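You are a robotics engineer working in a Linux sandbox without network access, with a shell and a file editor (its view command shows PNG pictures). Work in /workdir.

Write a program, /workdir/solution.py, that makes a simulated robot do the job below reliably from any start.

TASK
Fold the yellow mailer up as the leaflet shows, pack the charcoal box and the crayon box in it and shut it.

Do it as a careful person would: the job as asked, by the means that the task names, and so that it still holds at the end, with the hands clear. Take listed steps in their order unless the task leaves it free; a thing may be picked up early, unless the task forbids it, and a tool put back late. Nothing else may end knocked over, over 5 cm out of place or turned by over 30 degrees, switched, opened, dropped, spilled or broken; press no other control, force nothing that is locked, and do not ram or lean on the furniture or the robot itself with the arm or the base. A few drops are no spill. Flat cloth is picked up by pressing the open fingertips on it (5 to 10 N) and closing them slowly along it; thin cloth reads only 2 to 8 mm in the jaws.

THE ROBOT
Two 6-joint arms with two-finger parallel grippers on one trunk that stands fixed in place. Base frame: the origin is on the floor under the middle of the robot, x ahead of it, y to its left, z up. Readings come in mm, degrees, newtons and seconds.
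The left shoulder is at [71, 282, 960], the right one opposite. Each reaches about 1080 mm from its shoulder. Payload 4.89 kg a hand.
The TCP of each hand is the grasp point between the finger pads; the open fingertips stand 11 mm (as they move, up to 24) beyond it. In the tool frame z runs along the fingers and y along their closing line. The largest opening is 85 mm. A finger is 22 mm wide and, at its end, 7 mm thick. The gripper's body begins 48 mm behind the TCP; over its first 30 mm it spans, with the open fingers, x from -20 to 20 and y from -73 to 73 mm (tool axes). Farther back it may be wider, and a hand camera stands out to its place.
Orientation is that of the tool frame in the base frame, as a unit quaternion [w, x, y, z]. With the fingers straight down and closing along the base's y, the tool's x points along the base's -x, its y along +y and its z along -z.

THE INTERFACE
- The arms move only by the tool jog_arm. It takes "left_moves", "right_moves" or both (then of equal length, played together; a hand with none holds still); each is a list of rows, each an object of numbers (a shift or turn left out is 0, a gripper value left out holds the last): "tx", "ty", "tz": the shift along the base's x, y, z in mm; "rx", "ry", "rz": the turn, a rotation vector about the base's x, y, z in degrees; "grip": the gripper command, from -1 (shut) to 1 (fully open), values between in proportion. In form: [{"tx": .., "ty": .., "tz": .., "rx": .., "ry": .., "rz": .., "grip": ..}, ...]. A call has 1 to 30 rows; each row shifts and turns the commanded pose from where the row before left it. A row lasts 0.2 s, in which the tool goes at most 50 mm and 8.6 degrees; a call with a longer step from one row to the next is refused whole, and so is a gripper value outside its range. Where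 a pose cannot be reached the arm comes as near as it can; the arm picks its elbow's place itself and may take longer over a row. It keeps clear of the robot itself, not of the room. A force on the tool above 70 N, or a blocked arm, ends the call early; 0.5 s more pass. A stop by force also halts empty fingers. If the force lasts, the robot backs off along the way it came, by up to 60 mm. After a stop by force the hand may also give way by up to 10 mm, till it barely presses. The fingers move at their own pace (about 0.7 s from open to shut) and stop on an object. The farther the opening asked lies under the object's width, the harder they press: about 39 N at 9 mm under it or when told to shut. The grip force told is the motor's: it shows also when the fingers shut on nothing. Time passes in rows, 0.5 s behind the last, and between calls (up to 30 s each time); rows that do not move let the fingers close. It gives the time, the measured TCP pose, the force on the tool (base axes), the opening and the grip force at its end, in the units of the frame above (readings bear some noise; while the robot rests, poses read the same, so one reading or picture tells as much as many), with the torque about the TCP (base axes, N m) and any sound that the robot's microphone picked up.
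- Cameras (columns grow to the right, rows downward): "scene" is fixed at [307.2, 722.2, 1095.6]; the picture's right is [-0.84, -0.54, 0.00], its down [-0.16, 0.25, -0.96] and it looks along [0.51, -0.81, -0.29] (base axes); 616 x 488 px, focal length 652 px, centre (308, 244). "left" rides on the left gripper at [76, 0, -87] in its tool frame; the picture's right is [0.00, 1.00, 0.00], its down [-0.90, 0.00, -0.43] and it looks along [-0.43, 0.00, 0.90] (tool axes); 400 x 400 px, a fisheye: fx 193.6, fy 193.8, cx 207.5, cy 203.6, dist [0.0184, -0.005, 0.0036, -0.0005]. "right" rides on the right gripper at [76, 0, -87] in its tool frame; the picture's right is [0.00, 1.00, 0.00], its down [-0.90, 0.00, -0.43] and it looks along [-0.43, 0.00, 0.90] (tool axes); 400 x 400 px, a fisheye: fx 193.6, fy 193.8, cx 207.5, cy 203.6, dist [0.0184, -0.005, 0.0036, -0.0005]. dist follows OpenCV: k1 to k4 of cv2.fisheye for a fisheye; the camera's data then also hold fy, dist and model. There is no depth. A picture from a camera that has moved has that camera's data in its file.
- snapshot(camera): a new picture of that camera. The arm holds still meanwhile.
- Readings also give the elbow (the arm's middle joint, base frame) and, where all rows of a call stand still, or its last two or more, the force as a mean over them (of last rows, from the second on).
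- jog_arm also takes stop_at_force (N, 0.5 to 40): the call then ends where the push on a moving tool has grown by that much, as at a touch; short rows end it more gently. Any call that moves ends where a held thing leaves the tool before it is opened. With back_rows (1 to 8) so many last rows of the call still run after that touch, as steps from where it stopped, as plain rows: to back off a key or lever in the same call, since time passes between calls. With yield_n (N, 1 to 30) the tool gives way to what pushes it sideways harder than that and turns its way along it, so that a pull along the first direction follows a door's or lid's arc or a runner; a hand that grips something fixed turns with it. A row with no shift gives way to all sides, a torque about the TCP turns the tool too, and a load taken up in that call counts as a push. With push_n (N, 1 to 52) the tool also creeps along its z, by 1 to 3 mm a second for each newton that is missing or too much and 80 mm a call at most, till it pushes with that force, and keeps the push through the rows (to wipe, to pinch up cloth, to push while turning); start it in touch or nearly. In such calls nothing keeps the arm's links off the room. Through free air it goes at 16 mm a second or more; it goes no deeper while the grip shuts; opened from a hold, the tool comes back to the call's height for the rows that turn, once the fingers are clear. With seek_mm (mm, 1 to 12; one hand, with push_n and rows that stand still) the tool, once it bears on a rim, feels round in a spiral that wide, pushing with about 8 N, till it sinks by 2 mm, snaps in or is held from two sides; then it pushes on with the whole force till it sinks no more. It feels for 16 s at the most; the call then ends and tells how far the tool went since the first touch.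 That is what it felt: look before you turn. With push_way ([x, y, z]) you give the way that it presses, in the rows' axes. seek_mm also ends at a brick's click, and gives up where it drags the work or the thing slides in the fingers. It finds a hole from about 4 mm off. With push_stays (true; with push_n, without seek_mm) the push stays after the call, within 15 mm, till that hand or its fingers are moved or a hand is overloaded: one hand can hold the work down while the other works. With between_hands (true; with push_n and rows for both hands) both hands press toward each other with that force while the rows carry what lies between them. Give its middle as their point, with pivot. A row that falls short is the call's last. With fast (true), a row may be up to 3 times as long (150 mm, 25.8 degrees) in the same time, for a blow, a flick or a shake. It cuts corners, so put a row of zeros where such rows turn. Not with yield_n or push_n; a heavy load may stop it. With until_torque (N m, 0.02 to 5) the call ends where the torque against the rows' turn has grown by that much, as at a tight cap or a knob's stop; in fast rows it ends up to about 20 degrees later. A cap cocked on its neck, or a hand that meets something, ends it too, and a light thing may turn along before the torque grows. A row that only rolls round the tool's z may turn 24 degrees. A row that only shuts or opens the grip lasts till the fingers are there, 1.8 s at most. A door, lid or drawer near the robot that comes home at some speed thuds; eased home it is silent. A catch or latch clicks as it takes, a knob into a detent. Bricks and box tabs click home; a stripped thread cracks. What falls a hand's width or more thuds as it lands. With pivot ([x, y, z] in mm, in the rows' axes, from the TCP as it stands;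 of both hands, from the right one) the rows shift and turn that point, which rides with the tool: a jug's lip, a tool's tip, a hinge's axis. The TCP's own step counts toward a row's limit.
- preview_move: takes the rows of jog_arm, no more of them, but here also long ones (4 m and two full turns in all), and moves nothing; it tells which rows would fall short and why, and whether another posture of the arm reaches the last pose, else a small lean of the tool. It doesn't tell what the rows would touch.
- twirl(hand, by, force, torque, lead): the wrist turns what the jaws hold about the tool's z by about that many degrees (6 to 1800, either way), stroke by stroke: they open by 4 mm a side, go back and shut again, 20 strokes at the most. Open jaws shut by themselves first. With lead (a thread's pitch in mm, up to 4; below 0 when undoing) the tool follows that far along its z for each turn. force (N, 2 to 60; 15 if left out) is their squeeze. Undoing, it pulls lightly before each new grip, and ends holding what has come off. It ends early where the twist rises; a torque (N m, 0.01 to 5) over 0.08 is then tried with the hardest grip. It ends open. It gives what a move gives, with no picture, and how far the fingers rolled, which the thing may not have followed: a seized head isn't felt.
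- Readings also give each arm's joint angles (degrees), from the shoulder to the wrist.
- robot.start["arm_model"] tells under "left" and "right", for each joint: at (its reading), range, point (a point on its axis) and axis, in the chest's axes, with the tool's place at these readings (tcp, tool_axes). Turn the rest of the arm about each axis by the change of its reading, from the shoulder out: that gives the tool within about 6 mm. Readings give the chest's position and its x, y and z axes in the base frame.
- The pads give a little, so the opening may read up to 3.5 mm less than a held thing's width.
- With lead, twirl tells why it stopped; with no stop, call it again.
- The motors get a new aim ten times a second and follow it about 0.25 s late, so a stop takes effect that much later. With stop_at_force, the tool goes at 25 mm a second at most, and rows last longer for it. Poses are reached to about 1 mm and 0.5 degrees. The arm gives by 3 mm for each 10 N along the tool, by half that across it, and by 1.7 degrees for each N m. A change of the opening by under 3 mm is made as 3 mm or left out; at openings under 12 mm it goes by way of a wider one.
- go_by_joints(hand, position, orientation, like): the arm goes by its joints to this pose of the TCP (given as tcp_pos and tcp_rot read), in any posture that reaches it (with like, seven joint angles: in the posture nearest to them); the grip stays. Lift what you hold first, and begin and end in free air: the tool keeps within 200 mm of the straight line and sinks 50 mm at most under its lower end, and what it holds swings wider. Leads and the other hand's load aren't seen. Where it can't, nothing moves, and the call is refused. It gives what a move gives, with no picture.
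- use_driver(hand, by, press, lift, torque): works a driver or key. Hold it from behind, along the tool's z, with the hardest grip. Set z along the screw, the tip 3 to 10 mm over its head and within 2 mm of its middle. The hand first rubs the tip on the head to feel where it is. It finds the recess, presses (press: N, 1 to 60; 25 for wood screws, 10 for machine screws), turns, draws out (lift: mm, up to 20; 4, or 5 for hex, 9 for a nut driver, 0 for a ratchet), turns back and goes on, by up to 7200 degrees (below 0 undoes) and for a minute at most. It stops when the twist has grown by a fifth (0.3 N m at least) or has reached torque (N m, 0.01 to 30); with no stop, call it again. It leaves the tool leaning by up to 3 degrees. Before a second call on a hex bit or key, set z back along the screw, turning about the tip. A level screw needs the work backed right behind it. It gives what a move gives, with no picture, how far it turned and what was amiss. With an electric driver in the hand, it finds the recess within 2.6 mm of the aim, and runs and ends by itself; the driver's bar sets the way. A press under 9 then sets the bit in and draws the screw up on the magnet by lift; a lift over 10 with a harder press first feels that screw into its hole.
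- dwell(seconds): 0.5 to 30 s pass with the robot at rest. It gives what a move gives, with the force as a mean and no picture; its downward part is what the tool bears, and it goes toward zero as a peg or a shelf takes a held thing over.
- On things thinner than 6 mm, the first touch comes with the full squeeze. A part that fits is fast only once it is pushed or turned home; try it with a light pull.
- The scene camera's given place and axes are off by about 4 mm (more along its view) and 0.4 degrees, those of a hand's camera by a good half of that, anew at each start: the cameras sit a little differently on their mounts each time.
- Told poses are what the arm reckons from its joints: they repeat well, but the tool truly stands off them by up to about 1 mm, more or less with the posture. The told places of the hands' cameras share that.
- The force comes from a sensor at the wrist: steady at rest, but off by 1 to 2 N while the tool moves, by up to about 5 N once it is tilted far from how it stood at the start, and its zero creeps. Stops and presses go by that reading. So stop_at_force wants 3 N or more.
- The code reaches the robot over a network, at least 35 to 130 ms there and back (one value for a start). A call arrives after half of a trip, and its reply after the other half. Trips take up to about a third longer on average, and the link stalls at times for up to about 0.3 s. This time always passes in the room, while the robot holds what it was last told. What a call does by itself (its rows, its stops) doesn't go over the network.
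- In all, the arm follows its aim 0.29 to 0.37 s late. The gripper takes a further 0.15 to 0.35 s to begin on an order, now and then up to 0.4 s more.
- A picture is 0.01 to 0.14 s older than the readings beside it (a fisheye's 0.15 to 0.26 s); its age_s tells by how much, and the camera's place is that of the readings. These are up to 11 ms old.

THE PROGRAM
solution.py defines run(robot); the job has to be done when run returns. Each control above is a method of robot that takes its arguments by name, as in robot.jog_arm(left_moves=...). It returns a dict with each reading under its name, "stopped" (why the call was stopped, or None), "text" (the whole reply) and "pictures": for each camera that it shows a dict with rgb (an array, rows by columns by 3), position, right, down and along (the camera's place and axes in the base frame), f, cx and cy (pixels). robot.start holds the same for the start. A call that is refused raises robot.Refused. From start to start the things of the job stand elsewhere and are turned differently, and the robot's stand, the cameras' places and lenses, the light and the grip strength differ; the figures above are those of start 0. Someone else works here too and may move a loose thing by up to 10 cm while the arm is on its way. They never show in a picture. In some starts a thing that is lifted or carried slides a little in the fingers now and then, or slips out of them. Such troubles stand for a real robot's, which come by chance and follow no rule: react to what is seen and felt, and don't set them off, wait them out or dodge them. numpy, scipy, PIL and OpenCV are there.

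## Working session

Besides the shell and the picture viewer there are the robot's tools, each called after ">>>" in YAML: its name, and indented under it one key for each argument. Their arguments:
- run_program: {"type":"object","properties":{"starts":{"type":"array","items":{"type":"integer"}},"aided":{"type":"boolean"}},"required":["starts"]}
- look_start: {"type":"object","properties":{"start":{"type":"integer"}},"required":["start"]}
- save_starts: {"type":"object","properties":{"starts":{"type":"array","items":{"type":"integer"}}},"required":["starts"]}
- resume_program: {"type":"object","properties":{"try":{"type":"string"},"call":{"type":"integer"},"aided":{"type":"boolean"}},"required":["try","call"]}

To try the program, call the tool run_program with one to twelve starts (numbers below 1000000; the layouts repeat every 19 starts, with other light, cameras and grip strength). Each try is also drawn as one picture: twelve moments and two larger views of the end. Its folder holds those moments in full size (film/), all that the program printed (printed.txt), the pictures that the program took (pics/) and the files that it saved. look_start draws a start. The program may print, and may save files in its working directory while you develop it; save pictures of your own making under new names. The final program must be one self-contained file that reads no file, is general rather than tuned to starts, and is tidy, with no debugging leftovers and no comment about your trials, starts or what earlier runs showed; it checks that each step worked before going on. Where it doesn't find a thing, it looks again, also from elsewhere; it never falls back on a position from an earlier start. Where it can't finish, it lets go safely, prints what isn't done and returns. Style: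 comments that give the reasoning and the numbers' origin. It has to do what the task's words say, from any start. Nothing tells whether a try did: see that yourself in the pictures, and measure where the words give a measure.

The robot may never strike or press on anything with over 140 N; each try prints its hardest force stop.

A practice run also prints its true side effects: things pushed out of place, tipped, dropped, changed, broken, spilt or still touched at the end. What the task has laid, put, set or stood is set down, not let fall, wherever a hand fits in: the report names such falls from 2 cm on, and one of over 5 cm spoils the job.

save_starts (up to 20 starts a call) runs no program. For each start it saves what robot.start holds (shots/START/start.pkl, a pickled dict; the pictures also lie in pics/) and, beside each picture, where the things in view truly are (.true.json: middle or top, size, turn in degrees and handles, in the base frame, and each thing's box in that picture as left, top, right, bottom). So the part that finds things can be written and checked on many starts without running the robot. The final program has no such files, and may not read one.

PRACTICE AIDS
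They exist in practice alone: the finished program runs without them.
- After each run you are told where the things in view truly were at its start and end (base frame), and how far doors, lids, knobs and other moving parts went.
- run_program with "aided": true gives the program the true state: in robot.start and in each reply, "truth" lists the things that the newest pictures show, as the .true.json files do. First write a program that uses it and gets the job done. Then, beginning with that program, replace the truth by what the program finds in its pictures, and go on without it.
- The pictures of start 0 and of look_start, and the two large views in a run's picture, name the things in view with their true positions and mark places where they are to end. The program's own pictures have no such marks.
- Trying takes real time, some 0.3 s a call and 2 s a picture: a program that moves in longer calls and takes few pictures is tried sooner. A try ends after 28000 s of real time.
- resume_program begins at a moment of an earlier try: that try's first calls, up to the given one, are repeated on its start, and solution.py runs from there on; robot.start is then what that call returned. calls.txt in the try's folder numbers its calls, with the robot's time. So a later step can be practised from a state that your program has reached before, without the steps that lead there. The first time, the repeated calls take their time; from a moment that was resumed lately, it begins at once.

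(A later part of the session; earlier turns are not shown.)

>>> run_program:
  starts: [0,1,2,3,4,5,6,7,9,10]
  aided: true

```text
start 0: the program ran to its end; ended at 78 s after 42 calls; force stops 0; side effects: none; picture: runs/050_start0/film.png
truly, at the start (base frame, mm): yellow mailer middle [758.0, -20.0, 741.0], turned 27.0 degrees; charcoal box middle [812.0, 296.0, 748.0], turned -58.0 degrees; yellow mailer inside top [756.0, -17.0, 743.0], turned 27.0 degrees; crayon box middle [900.0, -337.0, 748.0], turned -11.0 degrees; yellow mailer tuck flap middle [647.0, 200.0, 741.0], turned to -0.0 degrees (shut 90.0, open 0.0); yellow mailer right lid wing middle [773.0, 175.0, 741.0], turned to 0.0 degrees (shut 90.0, open 0.0); yellow mailer left inner wall middle [589.0, -105.0, 741.0], turned to 0.0 degrees (shut 90.0, open 0.0); yellow mailer lid middle [682.0, 129.0, 741.0], turned to -0.0 degrees (shut 90.0, open 0.0); yellow mailer left wall top middle [619.0, -90.0, 741.0], turned to -0.0 degrees (shut 90.0, open 0.0); yellow mailer left front ear middle [696.0, -145.0, 741.0], turned to -0.0 degrees (shut 90.0, open 0.0); yellow mailer left outer wall middle [649.0, -75.0, 741.0], turned to -0.0 degrees (shut 90.0, open 0.0); yellow mailer left lid wing middle [591.0, 84.0, 741.0], turned to 0.0 degrees (shut 90.0, open 0.0); yellow mailer right back ear middle [820.0, 104.0, 741.0], turned to 0.0 degrees (shut 90.0, open 0.0); yellow mailer back wall middle [720.0, 55.0, 741.0], turned to -0.0 degrees (shut 90.0, open 0.0); yellow mailer left back ear middle [621.0, 4.0, 741.0], turned to 0.0 degrees (shut 90.0, open 0.0); yellow mailer front wall middle [795.0, -96.0, 741.0], turned to 0.0 degrees (shut 90.0, open 0.0)
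truly, at the end (base frame, mm): yellow mailer middle [758.0, -20.0, 741.0], turned 27.0 degrees; charcoal box middle [690.0, 380.0, 748.0], turned 0.0 degrees; yellow mailer inside top [756.0, -17.0, 743.0], turned 27.0 degrees; crayon box middle [690.0, -380.0, 748.0], turned 0.0 degrees; yellow mailer tuck flap middle [647.0, 200.0, 741.0], turned to -0.0 degrees (shut 90.0, open 0.0); yellow mailer right lid wing middle [773.0, 175.0, 741.0], turned to 0.0 degrees (shut 90.0, open 0.0); yellow mailer left front ear middle [696.0, -145.0, 741.0], turned to -0.0 degrees (shut 90.0, open 0.0); yellow mailer lid middle [682.0, 129.0, 741.0], turned to -0.0 degrees (shut 90.0, open 0.0); yellow mailer left inner wall middle [589.0, -105.0, 741.0], turned to 0.0 degrees (shut 90.0, open 0.0); yellow mailer left wall top middle [619.0, -90.0, 741.0], turned to -0.0 degrees (shut 90.0, open 0.0); yellow mailer front wall middle [795.0, -96.0, 741.0], turned to 0.0 degrees (shut 90.0, open 0.0); yellow mailer right back ear middle [820.0, 104.0, 741.0], turned to 0.0 degrees (shut 90.0, open 0.0); yellow mailer left outer wall middle [649.0, -75.0, 741.0], turned to -0.0 degrees (shut 90.0, open 0.0); yellow mailer left lid wing middle [591.0, 84.0, 741.0], turned to 0.0 degrees (shut 90.0, open 0.0); yellow mailer back wall middle [720.0, 55.0, 741.0], turned to -0.0 degrees (shut 90.0, open 0.0); yellow mailer left back ear middle [621.0, 4.0, 741.0], turned to 0.0 degrees (shut 90.0, open 0.0)
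truly, parts that move: yellow mailer tuck flap turns from 90 (shut) to 0 (open) degrees: -0 at the start, -0 to -0 on the way, -0 at the end; yellow mailer right lid wing turns from 90 (shut) to 0 (open) degrees: 0 at the start, 0 to 0 on the way, 0 at the end; yellow mailer left inner wall turns from 90 (shut) to 0 (open) degrees: 0 at the start, 0 to 0 on the way, 0 at the end; yellow mailer lid turns from 90 (shut) to 0 (open) degrees: -0 at the start, -0 to -0 on the way, -0 at the end; yellow mailer left wall top turns from 90 (shut) to 0 (open) degrees: -0 at the start, -0 to -0 on the way, -0 at the end; yellow mailer left front ear turns from 90 (shut) to 0 (open) degrees: -0 at the start, -0 to -0 on the way, -0 at the end; yellow mailer left outer wall turns from 90 (shut) to 0 (open) degrees: -0 at the start, -0 to -0 on the way, -0 at the end; yellow mailer left lid wing turns from 90 (shut) to 0 (open) degrees: 0 at the start, 0 to 0 on the way, 0 at the end
STAGED far_crayon
calls 42 real 74s step 2 again {}

start 1: the program ran to its end; ended at 661 s after 281 calls; force stops 0; side effects: kit crayons was dropped, not set down; crayon box was let fall 8 cm into its place; picture: runs/050_start1/film.png
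truly, at the start (base frame, mm): yellow mailer middle [630.0, 72.0, 741.0], turned -80.0 degrees; charcoal box middle [792.0, 329.0, 748.0], turned 64.0 degrees; yellow mailer inside top [634.0, 73.0, 743.0], turned -80.0 degrees; crayon box middle [685.0, -235.0, 748.0], turned 79.0 degrees; yellow mailer right inner wall middle [662.0, -114.0, 741.0], turned to 0.0 degrees (shut 90.0, open 0.0); yellow mailer right wall top middle [657.0, -81.0, 741.0], turned to 0.0 degrees (shut 90.0, open 0.0); yellow mailer right outer wall middle [651.0, -48.0, 741.0], turned to -0.0 degrees (shut 90.0, open 0.0); yellow mailer right front ear middle [567.0, -52.0, 741.0], turned to -0.0 degrees (shut 90.0, open 0.0); yellow mailer right back ear middle [731.0, -24.0, 741.0], turned to 0.0 degrees (shut 90.0, open 0.0); yellow mailer left inner wall middle [599.0, 258.0, 741.0], turned to 0.0 degrees (shut 90.0, open 0.0); yellow mailer right lid wing middle [813.0, 0.0, 741.0], turned to 0.0 degrees (shut 90.0, open 0.0); yellow mailer left wall top middle [604.0, 225.0, 741.0], turned to 0.0 degrees (shut 90.0, open 0.0); yellow mailer front wall middle [548.0, 58.0, 741.0], turned to 0.0 degrees (shut 90.0, open 0.0); yellow mailer back wall middle [714.0, 86.0, 741.0], turned to -0.0 degrees (shut 90.0, open 0.0); yellow mailer left outer wall middle [610.0, 192.0, 741.0], turned to -0.0 degrees (shut 90.0, open 0.0); yellow mailer left front ear middle [530.0, 167.0, 741.0], turned to -0.0 degrees (shut 90.0, open 0.0)
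truly, at the end (base frame, mm): yellow mailer middle [649.0, 4.0, 741.0], turned -88.0 degrees; charcoal box middle [690.0, 387.0, 748.0], turned 0.0 degrees; yellow mailer inside top [653.0, 4.0, 743.0], turned -88.0 degrees; crayon box middle [644.0, -117.0, 748.0], turned 1.0 degrees; yellow mailer left lid wing middle [702.0, 108.0, 855.0], turned to 0.1 degrees (shut 90.0, open 0.0); yellow mailer right lid wing middle [707.0, -96.0, 855.0], turned to 3.8 degrees (shut 90.0, open 0.0); yellow mailer tuck flap middle [707.0, 6.0, 934.0], turned to 0.1 degrees (shut 90.0, open 0.0); yellow mailer lid middle [705.0, 6.0, 855.0], turned to -0.3 degrees (shut 90.0, open 0.0); yellow mailer left wall top middle [646.0, 92.0, 803.0], turned to 85.6 degrees (shut 90.0, open 0.0); yellow mailer right wall top middle [652.0, -83.0, 803.0], turned to 80.6 degrees (shut 90.0, open 0.0); yellow mailer left back ear middle [677.0, 93.0, 771.0], turned to 89.5 degrees (shut 90.0, open 0.0); yellow mailer right back ear middle [682.0, -82.0, 771.0], turned to 89.5 degrees (shut 90.0, open 0.0); yellow mailer left outer wall middle [646.0, 95.0, 772.0], turned to 89.5 degrees (shut 90.0, open 0.0); yellow mailer left inner wall middle [646.0, 88.0, 773.0], turned to 93.7 degrees (shut 90.0, open 0.0); yellow mailer right outer wall middle [652.0, -87.0, 772.0], turned to 89.6 degrees (shut 90.0, open 0.0); yellow mailer right inner wall middle [652.0, -80.0, 774.0], turned to 98.6 degrees (shut 90.0, open 0.0)
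truly, parts that move: yellow mailer right inner wall turns from 90 (shut) to 0 (open) degrees: 0 at the start, 0 to 107.2 on the way, 98.6 at the end; yellow mailer right wall top turns from 90 (shut) to 0 (open) degrees: 0 at the start, -0.1 to 98.9 on the way, 80.6 at the end; yellow mailer right outer wall turns from 90 (shut) to 0 (open) degrees: -0 at the start, -0 to 90.4 on the way, 89.6 at the end; yellow mailer right front ear turns from 90 (shut) to 0 (open) degrees: -0 at the start, -8.7 to 150.8 on the way, 89.5 at the end; yellow mailer right back ear turns from 90 (shut) to 0 (open) degrees: 0 at the start, -10.5 to 151.5 on the way, 89.5 at the end; yellow mailer left inner wall turns from 90 (shut) to 0 (open) degrees: 0 at the start, 0 to 110.8 on the way, 93.7 at the end; yellow mailer right lid wing turns from 90 (shut) to 0 (open) degrees: 0 at the start, -19 to 51 on the way, 3.8 at the end; yellow mailer left wall top turns from 90 (shut) to 0 (open) degrees: 0 at the start, -1.1 to 86.9 on the way, 85.6 at the end
STAGED crayon_near
While trying to pack the crayon box: staged
Stopped, as the crayon box is not to be seen. Not done: pack the crayon box, pack the charcoal box, fold in the left wing, fold in the right wing, shut the lid
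calls 281 real 828s step 11 again {}

start 2: the program ran to its end; ended at 86 s after 45 calls; force stops 0; side effects: none; picture: runs/050_start2/film.png
truly, at the start (base frame, mm): yellow mailer middle [717.0, -40.0, 741.0], turned -128.0 degrees; charcoal box middle [861.0, 270.0, 748.0], turned -97.0 degrees; yellow mailer inside top [720.0, -42.0, 743.0], turned -128.0 degrees; crayon box middle [693.0, -296.0, 748.0], turned -172.0 degrees; yellow mailer right inner wall middle [600.0, -188.0, 741.0], turned to 0.0 degrees (shut 90.0, open 0.0); yellow mailer right lid wing middle [786.0, -224.0, 741.0], turned to 0.0 degrees (shut 90.0, open 0.0); yellow mailer left front ear middle [720.0, 99.0, 741.0], turned to -0.0 degrees (shut 90.0, open 0.0); yellow mailer right back ear middle [714.0, -179.0, 741.0], turned to 0.0 degrees (shut 90.0, open 0.0); yellow mailer right wall top middle [621.0, -162.0, 741.0], turned to 0.0 degrees (shut 90.0, open 0.0); yellow mailer front wall middle [651.0, 12.0, 741.0], turned to 0.0 degrees (shut 90.0, open 0.0); yellow mailer right outer wall middle [642.0, -136.0, 741.0], turned to -0.0 degrees (shut 90.0, open 0.0); yellow mailer left outer wall middle [792.0, 56.0, 741.0], turned to -0.0 degrees (shut 90.0, open 0.0); yellow mailer left wall top middle [813.0, 82.0, 741.0], turned to 0.0 degrees (shut 90.0, open 0.0); yellow mailer left inner wall middle [834.0, 108.0, 741.0], turned to 0.0 degrees (shut 90.0, open 0.0); yellow mailer right front ear middle [583.0, -76.0, 741.0], turned to -0.0 degrees (shut 90.0, open 0.0); yellow mailer lid middle [849.0, -144.0, 741.0], turned to -0.0 degrees (shut 90.0, open 0.0)
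truly, at the end (base frame, mm): yellow mailer middle [717.0, -40.0, 741.0], turned -128.0 degrees; charcoal box middle [685.0, 381.0, 748.0], turned 180.0 degrees; yellow mailer inside top [720.0, -42.0, 743.0], turned -128.0 degrees; crayon box middle [691.0, -380.0, 748.0], turned -180.0 degrees; yellow mailer right back ear middle [714.0, -179.0, 741.0], turned to 0.0 degrees (shut 90.0, open 0.0); yellow mailer right lid wing middle [786.0, -224.0, 741.0], turned to 0.0 degrees (shut 90.0, open 0.0); yellow mailer right wall top middle [621.0, -162.0, 741.0], turned to 0.0 degrees (shut 90.0, open 0.0); yellow mailer right inner wall middle [600.0, -188.0, 741.0], turned to 0.0 degrees (shut 90.0, open 0.0); yellow mailer right outer wall middle [642.0, -136.0, 741.0], turned to -0.0 degrees (shut 90.0, open 0.0); yellow mailer left front ear middle [720.0, 99.0, 741.0], turned to -0.0 degrees (shut 90.0, open 0.0); yellow mailer back wall middle [784.0, -92.0, 741.0], turned to -0.0 degrees (shut 90.0, open 0.0); yellow mailer lid middle [849.0, -144.0, 741.0], turned to -0.0 degrees (shut 90.0, open 0.0); yellow mailer right front ear middle [583.0, -76.0, 741.0], turned to -0.0 degrees (shut 90.0, open 0.0); yellow mailer left inner wall middle [834.0, 108.0, 741.0], turned to 0.0 degrees (shut 90.0, open 0.0); yellow mailer tuck flap middle [911.0, -192.0, 741.0], turned to -0.0 degrees (shut 90.0, open 0.0); yellow mailer left wall top middle [813.0, 82.0, 741.0], turned to 0.0 degrees (shut 90.0, open 0.0)
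truly, parts that move: yellow mailer right inner wall turns from 90 (shut) to 0 (open) degrees: 0 at the start, 0 to 0 on the way, 0 at the end; yellow mailer right lid wing turns from 90 (shut) to 0 (open) degrees: 0 at the start, 0 to 0 on the way, 0 at the end; yellow mailer left front ear turns from 90 (shut) to 0 (open) degrees: -0 at the start, -0 to -0 on the way, -0 at the end; yellow mailer right back ear turns from 90 (shut) to 0 (open) degrees: 0 at the start, 0 to 0 on the way, 0 at the end; yellow mailer right wall top turns from 90 (shut) to 0 (open) degrees: 0 at the start, 0 to 0 on the way, 0 at the end; yellow mailer front wall turns from 90 (shut) to 0 (open) degrees: 0 at the start, 0 to 0 on the way, 0 at the end; yellow mailer right outer wall turns from 90 (shut) to 0 (open) degrees: -0 at the start, -0 to -0 on the way, -0 at the end; yellow mailer left outer wall turns from 90 (shut) to 0 (open) degrees: -0 at the start, -0 to -0 on the way, -0 at the end
STAGED far_char
calls 45 real 82s step 2 again {}

start 3: the program ran to its end; ended at 941 s after 406 calls; force stops 0; side effects: none; picture: runs/050_start3/film.png
truly, at the start (base frame, mm): yellow mailer middle [711.0, 14.0, 741.0], turned -26.0 degrees; charcoal box middle [639.0, 381.0, 748.0], turned -98.0 degrees; yellow mailer inside top [712.0, 17.0, 743.0], turned -26.0 degrees; crayon box middle [620.0, -418.0, 748.0], turned 72.0 degrees; yellow mailer left lid wing middle [691.0, 209.0, 741.0], turned to 0.0 degrees (shut 90.0, open 0.0); yellow mailer tuck flap middle [817.0, 236.0, 741.0], turned to -0.0 degrees (shut 90.0, open 0.0); yellow mailer lid middle [783.0, 165.0, 741.0], turned to -0.0 degrees (shut 90.0, open 0.0); yellow mailer left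 back ear middle [646.0, 137.0, 741.0], turned to 0.0 degrees (shut 90.0, open 0.0); yellow mailer right front ear middle [775.0, -109.0, 741.0], turned to -0.0 degrees (shut 90.0, open 0.0); yellow mailer front wall middle [674.0, -62.0, 741.0], turned to 0.0 degrees (shut 90.0, open 0.0); yellow mailer back wall middle [747.0, 90.0, 741.0], turned to -0.0 degrees (shut 90.0, open 0.0); yellow mailer left front ear middle [574.0, -13.0, 741.0], turned to -0.0 degrees (shut 90.0, open 0.0); yellow mailer right lid wing middle [875.0, 121.0, 741.0], turned to 0.0 degrees (shut 90.0, open 0.0); yellow mailer right outer wall middle [820.0, -39.0, 741.0], turned to -0.0 degrees (shut 90.0, open 0.0); yellow mailer left wall top middle [571.0, 81.0, 741.0], turned to -0.0 degrees (shut 90.0, open 0.0); yellow mailer left outer wall middle [601.0, 66.0, 741.0], turned to -0.0 degrees (shut 90.0, open 0.0)
truly, at the end (base frame, mm): yellow mailer right wall top middle [660.0, -87.0, 803.0], turned to 80.1 degrees (shut 90.0, open 0.0); yellow mailer left wall top middle [656.0, 89.0, 803.0], turned to 80.1 degrees (shut 90.0, open 0.0); yellow mailer right outer wall middle [661.0, -90.0, 772.0], turned to 89.6 degrees (shut 90.0, open 0.0); yellow mailer left outer wall middle [656.0, 92.0, 772.0], turned to 89.6 degrees (shut 90.0, open 0.0); yellow mailer right inner wall middle [660.0, -83.0, 774.0], turned to 99.1 degrees (shut 90.0, open 0.0); yellow mailer right lid wing middle [661.0, -75.0, 778.0], turned to 98.1 degrees (shut 90.0, open 0.0); yellow mailer left inner wall middle [656.0, 85.0, 774.0], turned to 99.1 degrees (shut 90.0, open 0.0); yellow mailer lid middle [659.0, 1.0, 800.0], turned to 91.3 degrees (shut 90.0, open 0.0); yellow mailer front wall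 middle [604.0, 0.0, 772.0], turned to 89.2 degrees (shut 90.0, open 0.0); leaflet middle [1063.0, -42.0, 873.0], turned -93.0 degrees
truly, parts that move: yellow mailer left lid wing turns from 90 (shut) to 0 (open) degrees: 0 at the start, 0 to 166.7 on the way, 96.5 at the end; yellow mailer tuck flap turns from 90 (shut) to 0 (open) degrees: -0 at the start, -0 to 108.4 on the way, 88.3 at the end; yellow mailer lid turns from 90 (shut) to 0 (open) degrees: -0 at the start, -19.7 to 91.3 on the way, 91.3 at the end; yellow mailer left back ear turns from 90 (shut) to 0 (open) degrees: 0 at the start, -0.8 to 154.1 on the way, 89.5 at the end; yellow mailer right front ear turns from 90 (shut) to 0 (open) degrees: -0 at the start, -7.6 to 150.5 on the way, 89.5 at the end; yellow mailer front wall turns from 90 (shut) to 0 (open) degrees: 0 at the start, 0 to 138.5 on the way, 89.2 at the end; yellow mailer back wall turns from 90 (shut) to 0 (open) degrees: -0 at the start, -0 to 140.7 on the way, 91.2 at the end; yellow mailer left front ear turns from 90 (shut) to 0 (open) degrees: -0 at the start, -7.6 to 153.2 on the way, 89.5 at the end
STAGED crayon_near2
While trying to pack the crayon box: stopped in row 5 (right hand): the held thing left the tool; the commanded pose is now the measured one
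The mailer is folded, packed and shut.
calls 406 real 1223s step 15 again {11: 2}

start 4: the program ran to its end; ended at 944 s after 430 calls; force stops 0; side effects: kit crayons was dropped, not set down; crayon box was let fall 7 cm into its place; picture: runs/050_start4/film.png
truly, at the start (base frame, mm): yellow mailer middle [650.0, -6.0, 741.0], turned -79.0 degrees; charcoal box middle [714.0, 335.0, 748.0], turned -7.0 degrees; yellow mailer inside top [654.0, -5.0, 743.0], turned -79.0 degrees; crayon box middle [582.0, -315.0, 748.0], turned -47.0 degrees; yellow mailer right front ear middle [590.0, -131.0, 741.0], turned to -0.0 degrees (shut 90.0, open 0.0); yellow mailer right wall top middle [681.0, -158.0, 741.0], turned to 0.0 degrees (shut 90.0, open 0.0); yellow mailer right outer wall middle [674.0, -125.0, 741.0], turned to -0.0 degrees (shut 90.0, open 0.0); yellow mailer right inner wall middle [687.0, -191.0, 741.0], turned to 0.0 degrees (shut 90.0, open 0.0); yellow mailer front wall middle [568.0, -22.0, 741.0], turned to 0.0 degrees (shut 90.0, open 0.0); yellow mailer left inner wall middle [613.0, 179.0, 741.0], turned to 0.0 degrees (shut 90.0, open 0.0); yellow mailer left wall top middle [620.0, 147.0, 741.0], turned to 0.0 degrees (shut 90.0, open 0.0); yellow mailer left outer wall middle [627.0, 114.0, 741.0], turned to -0.0 degrees (shut 90.0, open 0.0); yellow mailer left front ear middle [547.0, 87.0, 741.0], turned to -0.0 degrees (shut 90.0, open 0.0); yellow mailer right back ear middle [753.0, -98.0, 741.0], turned to 0.0 degrees (shut 90.0, open 0.0); yellow mailer left back ear middle [710.0, 120.0, 741.0], turned to 0.0 degrees (shut 90.0, open 0.0); yellow mailer back wall middle [733.0, 11.0, 741.0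], turned to -0.0 degrees (shut 90.0, open 0.0)
truly, at the end (base frame, mm): charcoal box middle [675.0, 12.0, 763.0], turned -88.0 degrees; yellow mailer right wall top middle [661.0, -89.0, 803.0], turned to 80.1 degrees (shut 90.0, open 0.0); yellow mailer left wall top middle [656.0, 86.0, 803.0], turned to 80.1 degrees (shut 90.0, open 0.0); yellow mailer right lid wing middle [658.0, -78.0, 790.0], turned to 99.0 degrees (shut 90.0, open 0.0); yellow mailer left lid wing middle [654.0, 75.0, 790.0], turned to 97.1 degrees (shut 90.0, open 0.0); yellow mailer right outer wall middle [661.0, -93.0, 772.0], turned to 89.6 degrees (shut 90.0, open 0.0); yellow mailer left outer wall middle [656.0, 89.0, 772.0], turned to 89.6 degrees (shut 90.0, open 0.0); yellow mailer lid middle [660.0, -2.0, 812.0], turned to 78.8 degrees (shut 90.0, open 0.0); yellow mailer tuck flap middle [608.0, -3.0, 794.0], turned to 98.6 degrees (shut 90.0, open 0.0); yellow mailer front wall middle [604.0, -3.0, 772.0], turned to 89.1 degrees (shut 90.0, open 0.0)
truly, parts that move: yellow mailer right front ear turns from 90 (shut) to 0 (open) degrees: -0 at the start, -11.8 to 148.7 on the way, 89.5 at the end; yellow mailer right wall top turns from 90 (shut) to 0 (open) degrees: 0 at the start, -1.1 to 99.1 on the way, 80.1 at the end; yellow mailer right outer wall turns from 90 (shut) to 0 (open) degrees: -0 at the start, -0 to 90.4 on the way, 89.6 at the end; yellow mailer right inner wall turns from 90 (shut) to 0 (open) degrees: 0 at the start, 0 to 107.8 on the way, 99.1 at the end; yellow mailer front wall turns from 90 (shut) to 0 (open) degrees: 0 at the start, 0 to 140.5 on the way, 89.1 at the end; yellow mailer left inner wall turns from 90 (shut) to 0 (open) degrees: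 0 at the start, 0 to 110.5 on the way, 99.1 at the end; yellow mailer left wall top turns from 90 (shut) to 0 (open) degrees: 0 at the start, -1.2 to 82 on the way, 80.1 at the end; yellow mailer left outer wall turns from 90 (shut) to 0 (open) degrees: -0 at the start, -0 to 91.5 on the way, 89.6 at the end
STAGED crayon_side
While trying to pack the crayon box: staged
Stopped, as could not shut the lid. Not done: shut the lid
calls 430 real 1218s step 15 again {15: 4}

start 5: the program ran to its end; ended at 856 s after 391 calls; force stops 0; side effects: kit crayons was dropped, not set down; crayon box was let fall 7 cm into its place; picture: runs/050_start5/film.png
truly, at the start (base frame, mm): yellow mailer middle [698.0, 84.0, 741.0], turned 121.0 degrees; charcoal box middle [834.0, 260.0, 748.0], turned -156.0 degrees; yellow mailer inside top [694.0, 82.0, 743.0], turned 121.0 degrees; crayon box middle [720.0, -353.0, 748.0], turned 138.0 degrees; yellow mailer right inner wall middle [599.0, 245.0, 741.0], turned to 0.0 degrees (shut 90.0, open 0.0); yellow mailer right wall top middle [617.0, 216.0, 741.0], turned to 0.0 degrees (shut 90.0, open 0.0); yellow mailer right outer wall middle [634.0, 187.0, 741.0], turned to -0.0 degrees (shut 90.0, open 0.0); yellow mailer right front ear middle [711.0, 222.0, 741.0], turned to -0.0 degrees (shut 90.0, open 0.0); yellow mailer left lid wing middle [608.0, -91.0, 741.0], turned to 0.0 degrees (shut 90.0, open 0.0); yellow mailer tuck flap middle [487.0, -45.0, 741.0], turned to -0.0 degrees (shut 90.0, open 0.0); yellow mailer right back ear middle [569.0, 135.0, 741.0], turned to 0.0 degrees (shut 90.0, open 0.0); yellow mailer lid middle [555.0, -4.0, 741.0], turned to -0.0 degrees (shut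 90.0, open 0.0); yellow mailer left back ear middle [685.0, -55.0, 741.0], turned to 0.0 degrees (shut 90.0, open 0.0); yellow mailer front wall middle [769.0, 128.0, 741.0], turned to 0.0 degrees (shut 90.0, open 0.0); yellow mailer right lid wing middle [501.0, 83.0, 741.0], turned to 0.0 degrees (shut 90.0, open 0.0); yellow mailer back wall middle [625.0, 39.0, 741.0], turned to -0.0 degrees (shut 90.0, open 0.0)
truly, at the end (base frame, mm): yellow mailer right wall top middle [661.0, -88.0, 803.0], turned to 81.7 degrees (shut 90.0, open 0.0); yellow mailer left wall top middle [662.0, 87.0, 803.0], turned to 79.9 degrees (shut 90.0, open 0.0); yellow mailer right outer wall middle [661.0, -92.0, 772.0], turned to 89.6 degrees (shut 90.0, open 0.0); yellow mailer left outer wall middle [662.0, 90.0, 772.0], turned to 89.6 degrees (shut 90.0, open 0.0); yellow mailer right inner wall middle [661.0, -84.0, 774.0], turned to 97.5 degrees (shut 90.0, open 0.0); yellow mailer right lid wing middle [662.0, -78.0, 778.0], turned to 96.1 degrees (shut 90.0, open 0.0); yellow mailer left inner wall middle [662.0, 83.0, 774.0], turned to 99.3 degrees (shut 90.0, open 0.0); yellow mailer lid middle [662.0, -1.0, 800.0], turned to 91.3 degrees (shut 90.0, open 0.0); yellow mailer front wall middle [607.0, 0.0, 772.0], turned to 89.2 degrees (shut 90.0, open 0.0); leaflet middle [1064.0, -8.0, 873.0], turned -88.0 degrees
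truly, parts that move: yellow mailer right inner wall turns from 90 (shut) to 0 (open) degrees: 0 at the start, 0 to 107.8 on the way, 97.5 at the end; yellow mailer right wall top turns from 90 (shut) to 0 (open) degrees: 0 at the start, -1.3 to 99.3 on the way, 81.7 at the end; yellow mailer right outer wall turns from 90 (shut) to 0 (open) degrees: -0 at the start, -0 to 90.4 on the way, 89.6 at the end; yellow mailer right front ear turns from 90 (shut) to 0 (open) degrees: -0 at the start, -10 to 149.4 on the way, 89.5 at the end; yellow mailer left lid wing turns from 90 (shut) to 0 (open) degrees: 0 at the start, 0 to 166.8 on the way, 96.4 at the end; yellow mailer tuck flap turns from 90 (shut) to 0 (open) degrees: -0 at the start, -0 to 115.3 on the way, 88.3 at the end; yellow mailer right back ear turns from 90 (shut) to 0 (open) degrees: 0 at the start, -9.9 to 151.4 on the way, 89.5 at the end; yellow mailer lid turns from 90 (shut) to 0 (open) degrees: -0 at the start, -20 to 91.3 on the way, 91.3 at the end
STAGED crayon_front
While trying to pack the crayon box: staged
The mailer is folded, packed and shut.
calls 391 real 1180s step 15 again {}

start 6: the program ran to its end; ended at 892 s after 393 calls; force stops 0; side effects: none; picture: runs/050_start6/film.png
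truly, at the start (base frame, mm): yellow mailer middle [707.0, 52.0, 741.0], turned -61.0 degrees; charcoal box middle [688.0, 355.0, 748.0], turned -108.0 degrees; yellow mailer inside top [710.0, 54.0, 743.0], turned -61.0 degrees; crayon box middle [789.0, -286.0, 748.0], turned 171.0 degrees; yellow mailer right front ear middle [689.0, -86.0, 741.0], turned to -0.0 degrees (shut 90.0, open 0.0); yellow mailer front wall middle [633.0, 11.0, 741.0], turned to 0.0 degrees (shut 90.0, open 0.0); yellow mailer right outer wall middle [766.0, -54.0, 741.0], turned to -0.0 degrees (shut 90.0, open 0.0); yellow mailer right wall top middle [783.0, -83.0, 741.0], turned to 0.0 degrees (shut 90.0, open 0.0); yellow mailer right inner wall middle [799.0, -112.0, 741.0], turned to 0.0 degrees (shut 90.0, open 0.0); yellow mailer left front ear middle [580.0, 108.0, 741.0], turned to -0.0 degrees (shut 90.0, open 0.0); yellow mailer left inner wall middle [614.0, 216.0, 741.0], turned to 0.0 degrees (shut 90.0, open 0.0); yellow mailer right back ear middle [834.0, -4.0, 741.0], turned to 0.0 degrees (shut 90.0, open 0.0); yellow mailer left wall top middle [630.0, 187.0, 741.0], turned to 0.0 degrees (shut 90.0, open 0.0); yellow mailer left outer wall middle [647.0, 158.0, 741.0], turned to -0.0 degrees (shut 90.0, open 0.0); yellow mailer back wall middle [780.0, 94.0, 741.0], turned to -0.0 degrees (shut 90.0, open 0.0); yellow mailer left back ear middle [724.0, 190.0, 741.0], turned to 0.0 degrees (shut 90.0, open 0.0)
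truly, at the end (base frame, mm): yellow mailer right wall top middle [660.0, -87.0, 803.0], turned to 80.5 degrees (shut 90.0, open 0.0); yellow mailer left wall top middle [655.0, 89.0, 803.0], turned to 82.6 degrees (shut 90.0, open 0.0); yellow mailer right outer wall middle [661.0, -90.0, 772.0], turned to 89.6 degrees (shut 90.0, open 0.0); yellow mailer left outer wall middle [655.0, 92.0, 772.0], turned to 89.6 degrees (shut 90.0, open 0.0); yellow mailer right inner wall middle [660.0, -83.0, 774.0], turned to 98.7 degrees (shut 90.0, open 0.0); yellow mailer right lid wing middle [661.0, -76.0, 778.0], turned to 96.2 degrees (shut 90.0, open 0.0); yellow mailer left inner wall middle [655.0, 85.0, 773.0], turned to 96.7 degrees (shut 90.0, open 0.0); yellow mailer lid middle [658.0, 1.0, 800.0], turned to 91.3 degrees (shut 90.0, open 0.0); yellow mailer front wall middle [603.0, -1.0, 772.0], turned to 89.2 degrees (shut 90.0, open 0.0)
truly, parts that move: yellow mailer right front ear turns from 90 (shut) to 0 (open) degrees: -0 at the start, -11.6 to 150 on the way, 89.5 at the end; yellow mailer front wall turns from 90 (shut) to 0 (open) degrees: 0 at the start, 0 to 140.5 on the way, 89.2 at the end; yellow mailer right outer wall turns from 90 (shut) to 0 (open) degrees: -0 at the start, -0 to 90.4 on the way, 89.6 at the end; yellow mailer right wall top turns from 90 (shut) to 0 (open) degrees: 0 at the start, -0.9 to 98.9 on the way, 80.5 at the end; yellow mailer right inner wall turns from 90 (shut) to 0 (open) degrees: 0 at the start, 0 to 107.2 on the way, 98.7 at the end; yellow mailer left front ear turns from 90 (shut) to 0 (open) degrees: -0 at the start, -11.6 to 156.6 on the way, 89.5 at the end; yellow mailer left inner wall turns from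 90 (shut) to 0 (open) degrees: 0 at the start, 0 to 110.4 on the way, 96.7 at the end; yellow mailer right back ear turns from 90 (shut) to 0 (open) degrees: 0 at the start, -10.7 to 152 on the way, 89.5 at the end
STAGED char_near
While trying to pack the charcoal box: staged
The mailer is folded, packed and shut.
calls 393 real 1136s step 15 again {12: 2}

start 7: the program ran to its end; ended at 670 s after 299 calls; force stops 0; side effects: charcoal box was let fall 4 cm into its place; picture: runs/050_start7/film.png
truly, at the start (base frame, mm): yellow mailer middle [631.0, 43.0, 741.0], turned -92.0 degrees; charcoal box middle [793.0, 324.0, 748.0], turned -100.0 degrees; yellow mailer inside top [635.0, 43.0, 743.0], turned -92.0 degrees; crayon box middle [793.0, -208.0, 748.0], turned 114.0 degrees; yellow mailer right inner wall middle [626.0, -146.0, 741.0], turned to 0.0 degrees (shut 90.0, open 0.0); yellow mailer right front ear middle [545.0, -66.0, 741.0], turned to -0.0 degrees (shut 90.0, open 0.0); yellow mailer right wall top middle [627.0, -113.0, 741.0], turned to 0.0 degrees (shut 90.0, open 0.0); yellow mailer right outer wall middle [628.0, -79.0, 741.0], turned to -0.0 degrees (shut 90.0, open 0.0); yellow mailer left inner wall middle [636.0, 231.0, 741.0], turned to 0.0 degrees (shut 90.0, open 0.0); yellow mailer right back ear middle [711.0, -71.0, 741.0], turned to 0.0 degrees (shut 90.0, open 0.0); yellow mailer left wall top middle [635.0, 198.0, 741.0], turned to 0.0 degrees (shut 90.0, open 0.0); yellow mailer front wall middle [547.0, 45.0, 741.0], turned to 0.0 degrees (shut 90.0, open 0.0); yellow mailer left outer wall middle [634.0, 164.0, 741.0], turned to -0.0 degrees (shut 90.0, open 0.0); yellow mailer left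 back ear middle [717.0, 152.0, 741.0], turned to 0.0 degrees (shut 90.0, open 0.0); yellow mailer back wall middle [716.0, 41.0, 741.0], turned to -0.0 degrees (shut 90.0, open 0.0); yellow mailer left lid wing middle [801.0, 140.0, 741.0], turned to 0.0 degrees (shut 90.0, open 0.0)
truly, at the end (base frame, mm): yellow mailer middle [653.0, 6.0, 741.0], turned -88.0 degrees; charcoal box middle [626.0, 131.0, 786.0], turned 92.0 degrees; yellow mailer inside top [657.0, 6.0, 743.0], turned -88.0 degrees; crayon box middle [655.0, 8.0, 751.0], turned -179.0 degrees; yellow mailer left lid wing middle [706.0, 109.0, 855.0], turned to 0.1 degrees (shut 90.0, open 0.0); yellow mailer right lid wing middle [710.0, -94.0, 855.0], turned to 3.7 degrees (shut 90.0, open 0.0); yellow mailer left wall top middle [650.0, 94.0, 803.0], turned to 84.6 degrees (shut 90.0, open 0.0); yellow mailer right wall top middle [655.0, -82.0, 803.0], turned to 79.7 degrees (shut 90.0, open 0.0); yellow mailer left outer wall middle [650.0, 97.0, 772.0], turned to 89.6 degrees (shut 90.0, open 0.0); yellow mailer left inner wall middle [650.0, 90.0, 773.0], turned to 94.7 degrees (shut 90.0, open 0.0); yellow mailer right outer wall middle [655.0, -85.0, 772.0], turned to 89.6 degrees (shut 90.0, open 0.0); yellow mailer right inner wall middle [655.0, -78.0, 774.0], turned to 99.5 degrees (shut 90.0, open 0.0); yellow mailer tuck flap middle [711.0, 8.0, 934.0], turned to 0.1 degrees (shut 90.0, open 0.0); yellow mailer lid middle [709.0, 8.0, 855.0], turned to -0.9 degrees (shut 90.0, open 0.0)
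truly, parts that move: yellow mailer right inner wall turns from 90 (shut) to 0 (open) degrees: 0 at the start, 0 to 110 on the way, 99.5 at the end; yellow mailer right front ear turns from 90 (shut) to 0 (open) degrees: -0 at the start, -10.1 to 151.6 on the way, 89.5 at the end; yellow mailer right wall top turns from 90 (shut) to 0 (open) degrees: 0 at the start, -0.9 to 98.9 on the way, 79.7 at the end; yellow mailer right outer wall turns from 90 (shut) to 0 (open) degrees: -0 at the start, -0 to 90.4 on the way, 89.6 at the end; yellow mailer left inner wall turns from 90 (shut) to 0 (open) degrees: 0 at the start, 0 to 110.2 on the way, 94.7 at the end; yellow mailer right back ear turns from 90 (shut) to 0 (open) degrees: 0 at the start, -10.4 to 149.2 on the way, 89.5 at the end; yellow mailer left wall top turns from 90 (shut) to 0 (open) degrees: 0 at the start, 0 to 85.8 on the way, 84.6 at the end; yellow mailer front wall turns from 90 (shut) to 0 (open) degrees: 0 at the start, 0 to 139.7 on the way, 89.4 at the end
STAGED char_lean
While trying to pack the charcoal box: staged
Stopped, as the charcoal box has fallen across the mailer's walls. Not done: pack the charcoal box, fold in the left wing, fold in the right wing, shut the lid
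calls 299 real 809s step 12 again {12: 2}

start 9: the program ran to its end; ended at 651 s after 290 calls; force stops 0; side effects: kit crayons was dropped, not set down; crayon box was let fall 8 cm into its place; picture: runs/050_start9/film.png
truly, at the start (base frame, mm): yellow mailer middle [691.0, 82.0, 741.0], turned -127.0 degrees; charcoal box middle [671.0, 371.0, 748.0], turned -43.0 degrees; yellow mailer inside top [694.0, 79.0, 743.0], turned -127.0 degrees; crayon box middle [781.0, -293.0, 748.0], turned 105.0 degrees; yellow mailer right inner wall middle [578.0, -69.0, 741.0], turned to 0.0 degrees (shut 90.0, open 0.0); yellow mailer right wall top middle [598.0, -43.0, 741.0], turned to 0.0 degrees (shut 90.0, open 0.0); yellow mailer left front ear middle [691.0, 221.0, 741.0], turned to -0.0 degrees (shut 90.0, open 0.0); yellow mailer front wall middle [624.0, 132.0, 741.0], turned to 0.0 degrees (shut 90.0, open 0.0); yellow mailer right outer wall middle [618.0, -16.0, 741.0], turned to -0.0 degrees (shut 90.0, open 0.0); yellow mailer right back ear middle [691.0, -57.0, 741.0], turned to 0.0 degrees (shut 90.0, open 0.0); yellow mailer right front ear middle [558.0, 43.0, 741.0], turned to -0.0 degrees (shut 90.0, open 0.0); yellow mailer left outer wall middle [764.0, 179.0, 741.0], turned to -0.0 degrees (shut 90.0, open 0.0); yellow mailer left wall top middle [784.0, 206.0, 741.0], turned to 0.0 degrees (shut 90.0, open 0.0); yellow mailer left inner wall middle [804.0, 233.0, 741.0], turned to 0.0 degrees (shut 90.0, open 0.0); yellow mailer right lid wing middle [764.0, -100.0, 741.0], turned to 0.0 degrees (shut 90.0, open 0.0); yellow mailer back wall middle [759.0, 31.0, 741.0], turned to -0.0 degrees (shut 90.0, open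 0.0)
truly, at the end (base frame, mm): yellow mailer middle [652.0, 5.0, 741.0], turned -90.0 degrees; charcoal box middle [687.0, 380.0, 748.0], turned 0.0 degrees; yellow mailer inside top [656.0, 5.0, 743.0], turned -90.0 degrees; crayon box middle [634.0, -143.0, 748.0], turned 177.0 degrees; yellow mailer left lid wing middle [708.0, 107.0, 855.0], turned to 0.1 degrees (shut 90.0, open 0.0); yellow mailer right lid wing middle [706.0, -97.0, 855.0], turned to 3.5 degrees (shut 90.0, open 0.0); yellow mailer tuck flap middle [710.0, 5.0, 934.0], turned to 0.1 degrees (shut 90.0, open 0.0); yellow mailer lid middle [708.0, 5.0, 855.0], turned to -0.3 degrees (shut 90.0, open 0.0); yellow mailer left wall top middle [652.0, 93.0, 803.0], turned to 79.9 degrees (shut 90.0, open 0.0); yellow mailer right wall top middle [651.0, -83.0, 803.0], turned to 80.0 degrees (shut 90.0, open 0.0); yellow mailer left back ear middle [683.0, 92.0, 771.0], turned to 89.5 degrees (shut 90.0, open 0.0); yellow mailer right back ear middle [682.0, -83.0, 771.0], turned to 89.5 degrees (shut 90.0, open 0.0); yellow mailer left outer wall middle [652.0, 96.0, 772.0], turned to 89.6 degrees (shut 90.0, open 0.0); yellow mailer left inner wall middle [652.0, 89.0, 774.0], turned to 99.4 degrees (shut 90.0, open 0.0); yellow mailer right outer wall middle [651.0, -86.0, 772.0], turned to 89.6 degrees (shut 90.0, open 0.0); yellow mailer right inner wall middle [651.0, -79.0, 774.0], turned to 99.2 degrees (shut 90.0, open 0.0)
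truly, parts that move: yellow mailer right inner wall turns from 90 (shut) to 0 (open) degrees: 0 at the start, 0 to 108.5 on the way, 99.2 at the end; yellow mailer right wall top turns from 90 (shut) to 0 (open) degrees: 0 at the start, -1.1 to 98.9 on the way, 80 at the end; yellow mailer left front ear turns from 90 (shut) to 0 (open) degrees: -0 at the start, -12.4 to 152.4 on the way, 89.5 at the end; yellow mailer front wall turns from 90 (shut) to 0 (open) degrees: 0 at the start, 0 to 140.9 on the way, 89.4 at the end; yellow mailer right outer wall turns from 90 (shut) to 0 (open) degrees: -0 at the start, -0 to 90.4 on the way, 89.6 at the end; yellow mailer right back ear turns from 90 (shut) to 0 (open) degrees: 0 at the start, -10.7 to 151.5 on the way, 89.5 at the end; yellow mailer right front ear turns from 90 (shut) to 0 (open) degrees: -0 at the start, -12.4 to 149.7 on the way, 89.5 at the end; yellow mailer left outer wall turns from 90 (shut) to 0 (open) degrees: -0 at the start, -0 to 91.6 on the way, 89.6 at the end
STAGED crayon_wall
While trying to pack the crayon box: staged
Stopped, as the crayon box is not to be seen. Not done: pack the crayon box, pack the charcoal box, fold in the left wing, fold in the right wing, shut the lid
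calls 290 real 820s step 11 again {}

start 10: the program ran to its end; ended at 712 s after 322 calls; force stops 0; side effects: none; picture: runs/050_start10/film.png
truly, at the start (base frame, mm): yellow mailer middle [772.0, -80.0, 741.0], turned -11.0 degrees; charcoal box middle [688.0, 325.0, 748.0], turned 42.0 degrees; yellow mailer inside top [773.0, -76.0, 743.0], turned -11.0 degrees; crayon box middle [755.0, -303.0, 748.0], turned 160.0 degrees; yellow mailer left lid wing middle [705.0, 105.0, 741.0], turned to 0.0 degrees (shut 90.0, open 0.0); yellow mailer tuck flap middle [821.0, 162.0, 741.0], turned to -0.0 degrees (shut 90.0, open 0.0); yellow mailer left front ear middle [647.0, -139.0, 741.0], turned to -0.0 degrees (shut 90.0, open 0.0); yellow mailer front wall middle [755.0, -162.0, 741.0], turned to 0.0 degrees (shut 90.0, open 0.0); yellow mailer lid middle [805.0, 84.0, 741.0], turned to -0.0 degrees (shut 90.0, open 0.0); yellow mailer left back ear middle [679.0, 24.0, 741.0], turned to 0.0 degrees (shut 90.0, open 0.0); yellow mailer right front ear middle [865.0, -183.0, 741.0], turned to -0.0 degrees (shut 90.0, open 0.0); yellow mailer left outer wall middle [653.0, -56.0, 741.0], turned to -0.0 degrees (shut 90.0, open 0.0); yellow mailer left wall top middle [620.0, -49.0, 741.0], turned to 0.0 degrees (shut 90.0, open 0.0); yellow mailer back wall middle [789.0, 3.0, 741.0], turned to -0.0 degrees (shut 90.0, open 0.0); yellow mailer left inner wall middle [587.0, -43.0, 741.0], turned to 0.0 degrees (shut 90.0, open 0.0); yellow mailer right lid wing middle [905.0, 64.0, 741.0], turned to 0.0 degrees (shut 90.0, open 0.0)
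truly, at the end (base frame, mm): yellow mailer middle [652.0, -3.0, 741.0], turned -88.0 degrees; charcoal box middle [629.0, 57.0, 800.0], turned -88.0 degrees; yellow mailer inside top [656.0, -3.0, 743.0], turned -88.0 degrees; crayon box middle [657.0, -2.0, 751.0], turned -178.0 degrees; yellow mailer right lid wing middle [710.0, -103.0, 855.0], turned to 3.4 degrees (shut 90.0, open 0.0); yellow mailer left lid wing middle [706.0, 101.0, 855.0], turned to 0.1 degrees (shut 90.0, open 0.0); yellow mailer tuck flap middle [712.0, -1.0, 934.0], turned to 0.1 degrees (shut 90.0, open 0.0); yellow mailer lid middle [709.0, -1.0, 855.0], turned to -0.9 degrees (shut 90.0, open 0.0); yellow mailer right wall top middle [655.0, -91.0, 803.0], turned to 80.7 degrees (shut 90.0, open 0.0); yellow mailer left wall top middle [650.0, 85.0, 803.0], turned to 78.8 degrees (shut 90.0, open 0.0); yellow mailer right back ear middle [685.0, -90.0, 771.0], turned to 89.5 degrees (shut 90.0, open 0.0); yellow mailer left back ear middle [681.0, 86.0, 771.0], turned to 89.5 degrees (shut 90.0, open 0.0); yellow mailer right outer wall middle [655.0, -94.0, 772.0], turned to 89.6 degrees (shut 90.0, open 0.0); yellow mailer right inner wall middle [655.0, -87.0, 774.0], turned to 98.6 degrees (shut 90.0, open 0.0); yellow mailer left outer wall middle [650.0, 88.0, 772.0], turned to 89.6 degrees (shut 90.0, open 0.0); yellow mailer left inner wall middle [650.0, 81.0, 774.0], turned to 100.4 degrees (shut 90.0, open 0.0)
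truly, parts that move: yellow mailer left lid wing turns from 90 (shut) to 0 (open) degrees: 0 at the start, 0 to 0.1 on the way, 0.1 at the end; yellow mailer tuck flap turns from 90 (shut) to 0 (open) degrees: -0 at the start, -0 to 0.1 on the way, 0.1 at the end; yellow mailer left front ear turns from 90 (shut) to 0 (open) degrees: -0 at the start, -7.1 to 152 on the way, 89.5 at the end; yellow mailer front wall turns from 90 (shut) to 0 (open) degrees: 0 at the start, 0 to 138.3 on the way, 89.3 at the end; yellow mailer lid turns from 90 (shut) to 0 (open) degrees: -0 at the start, -3.8 to 4.7 on the way, -0.9 at the end; yellow mailer left back ear turns from 90 (shut) to 0 (open) degrees: 0 at the start, -0.8 to 154.8 on the way, 89.5 at the end; yellow mailer right front ear turns from 90 (shut) to 0 (open) degrees: -0 at the start, -7.1 to 148.8 on the way, 89.5 at the end; yellow mailer left outer wall turns from 90 (shut) to 0 (open) degrees: -0 at the start, -0 to 91.7 on the way, 89.6 at the end
STAGED char_wall
While trying to pack the charcoal box: staged
Stopped, as the charcoal box is not to be seen. Not done: pack the charcoal box, fold in the left wing, fold in the right wing, shut the lid
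calls 322 real 890s step 12 again {}
```

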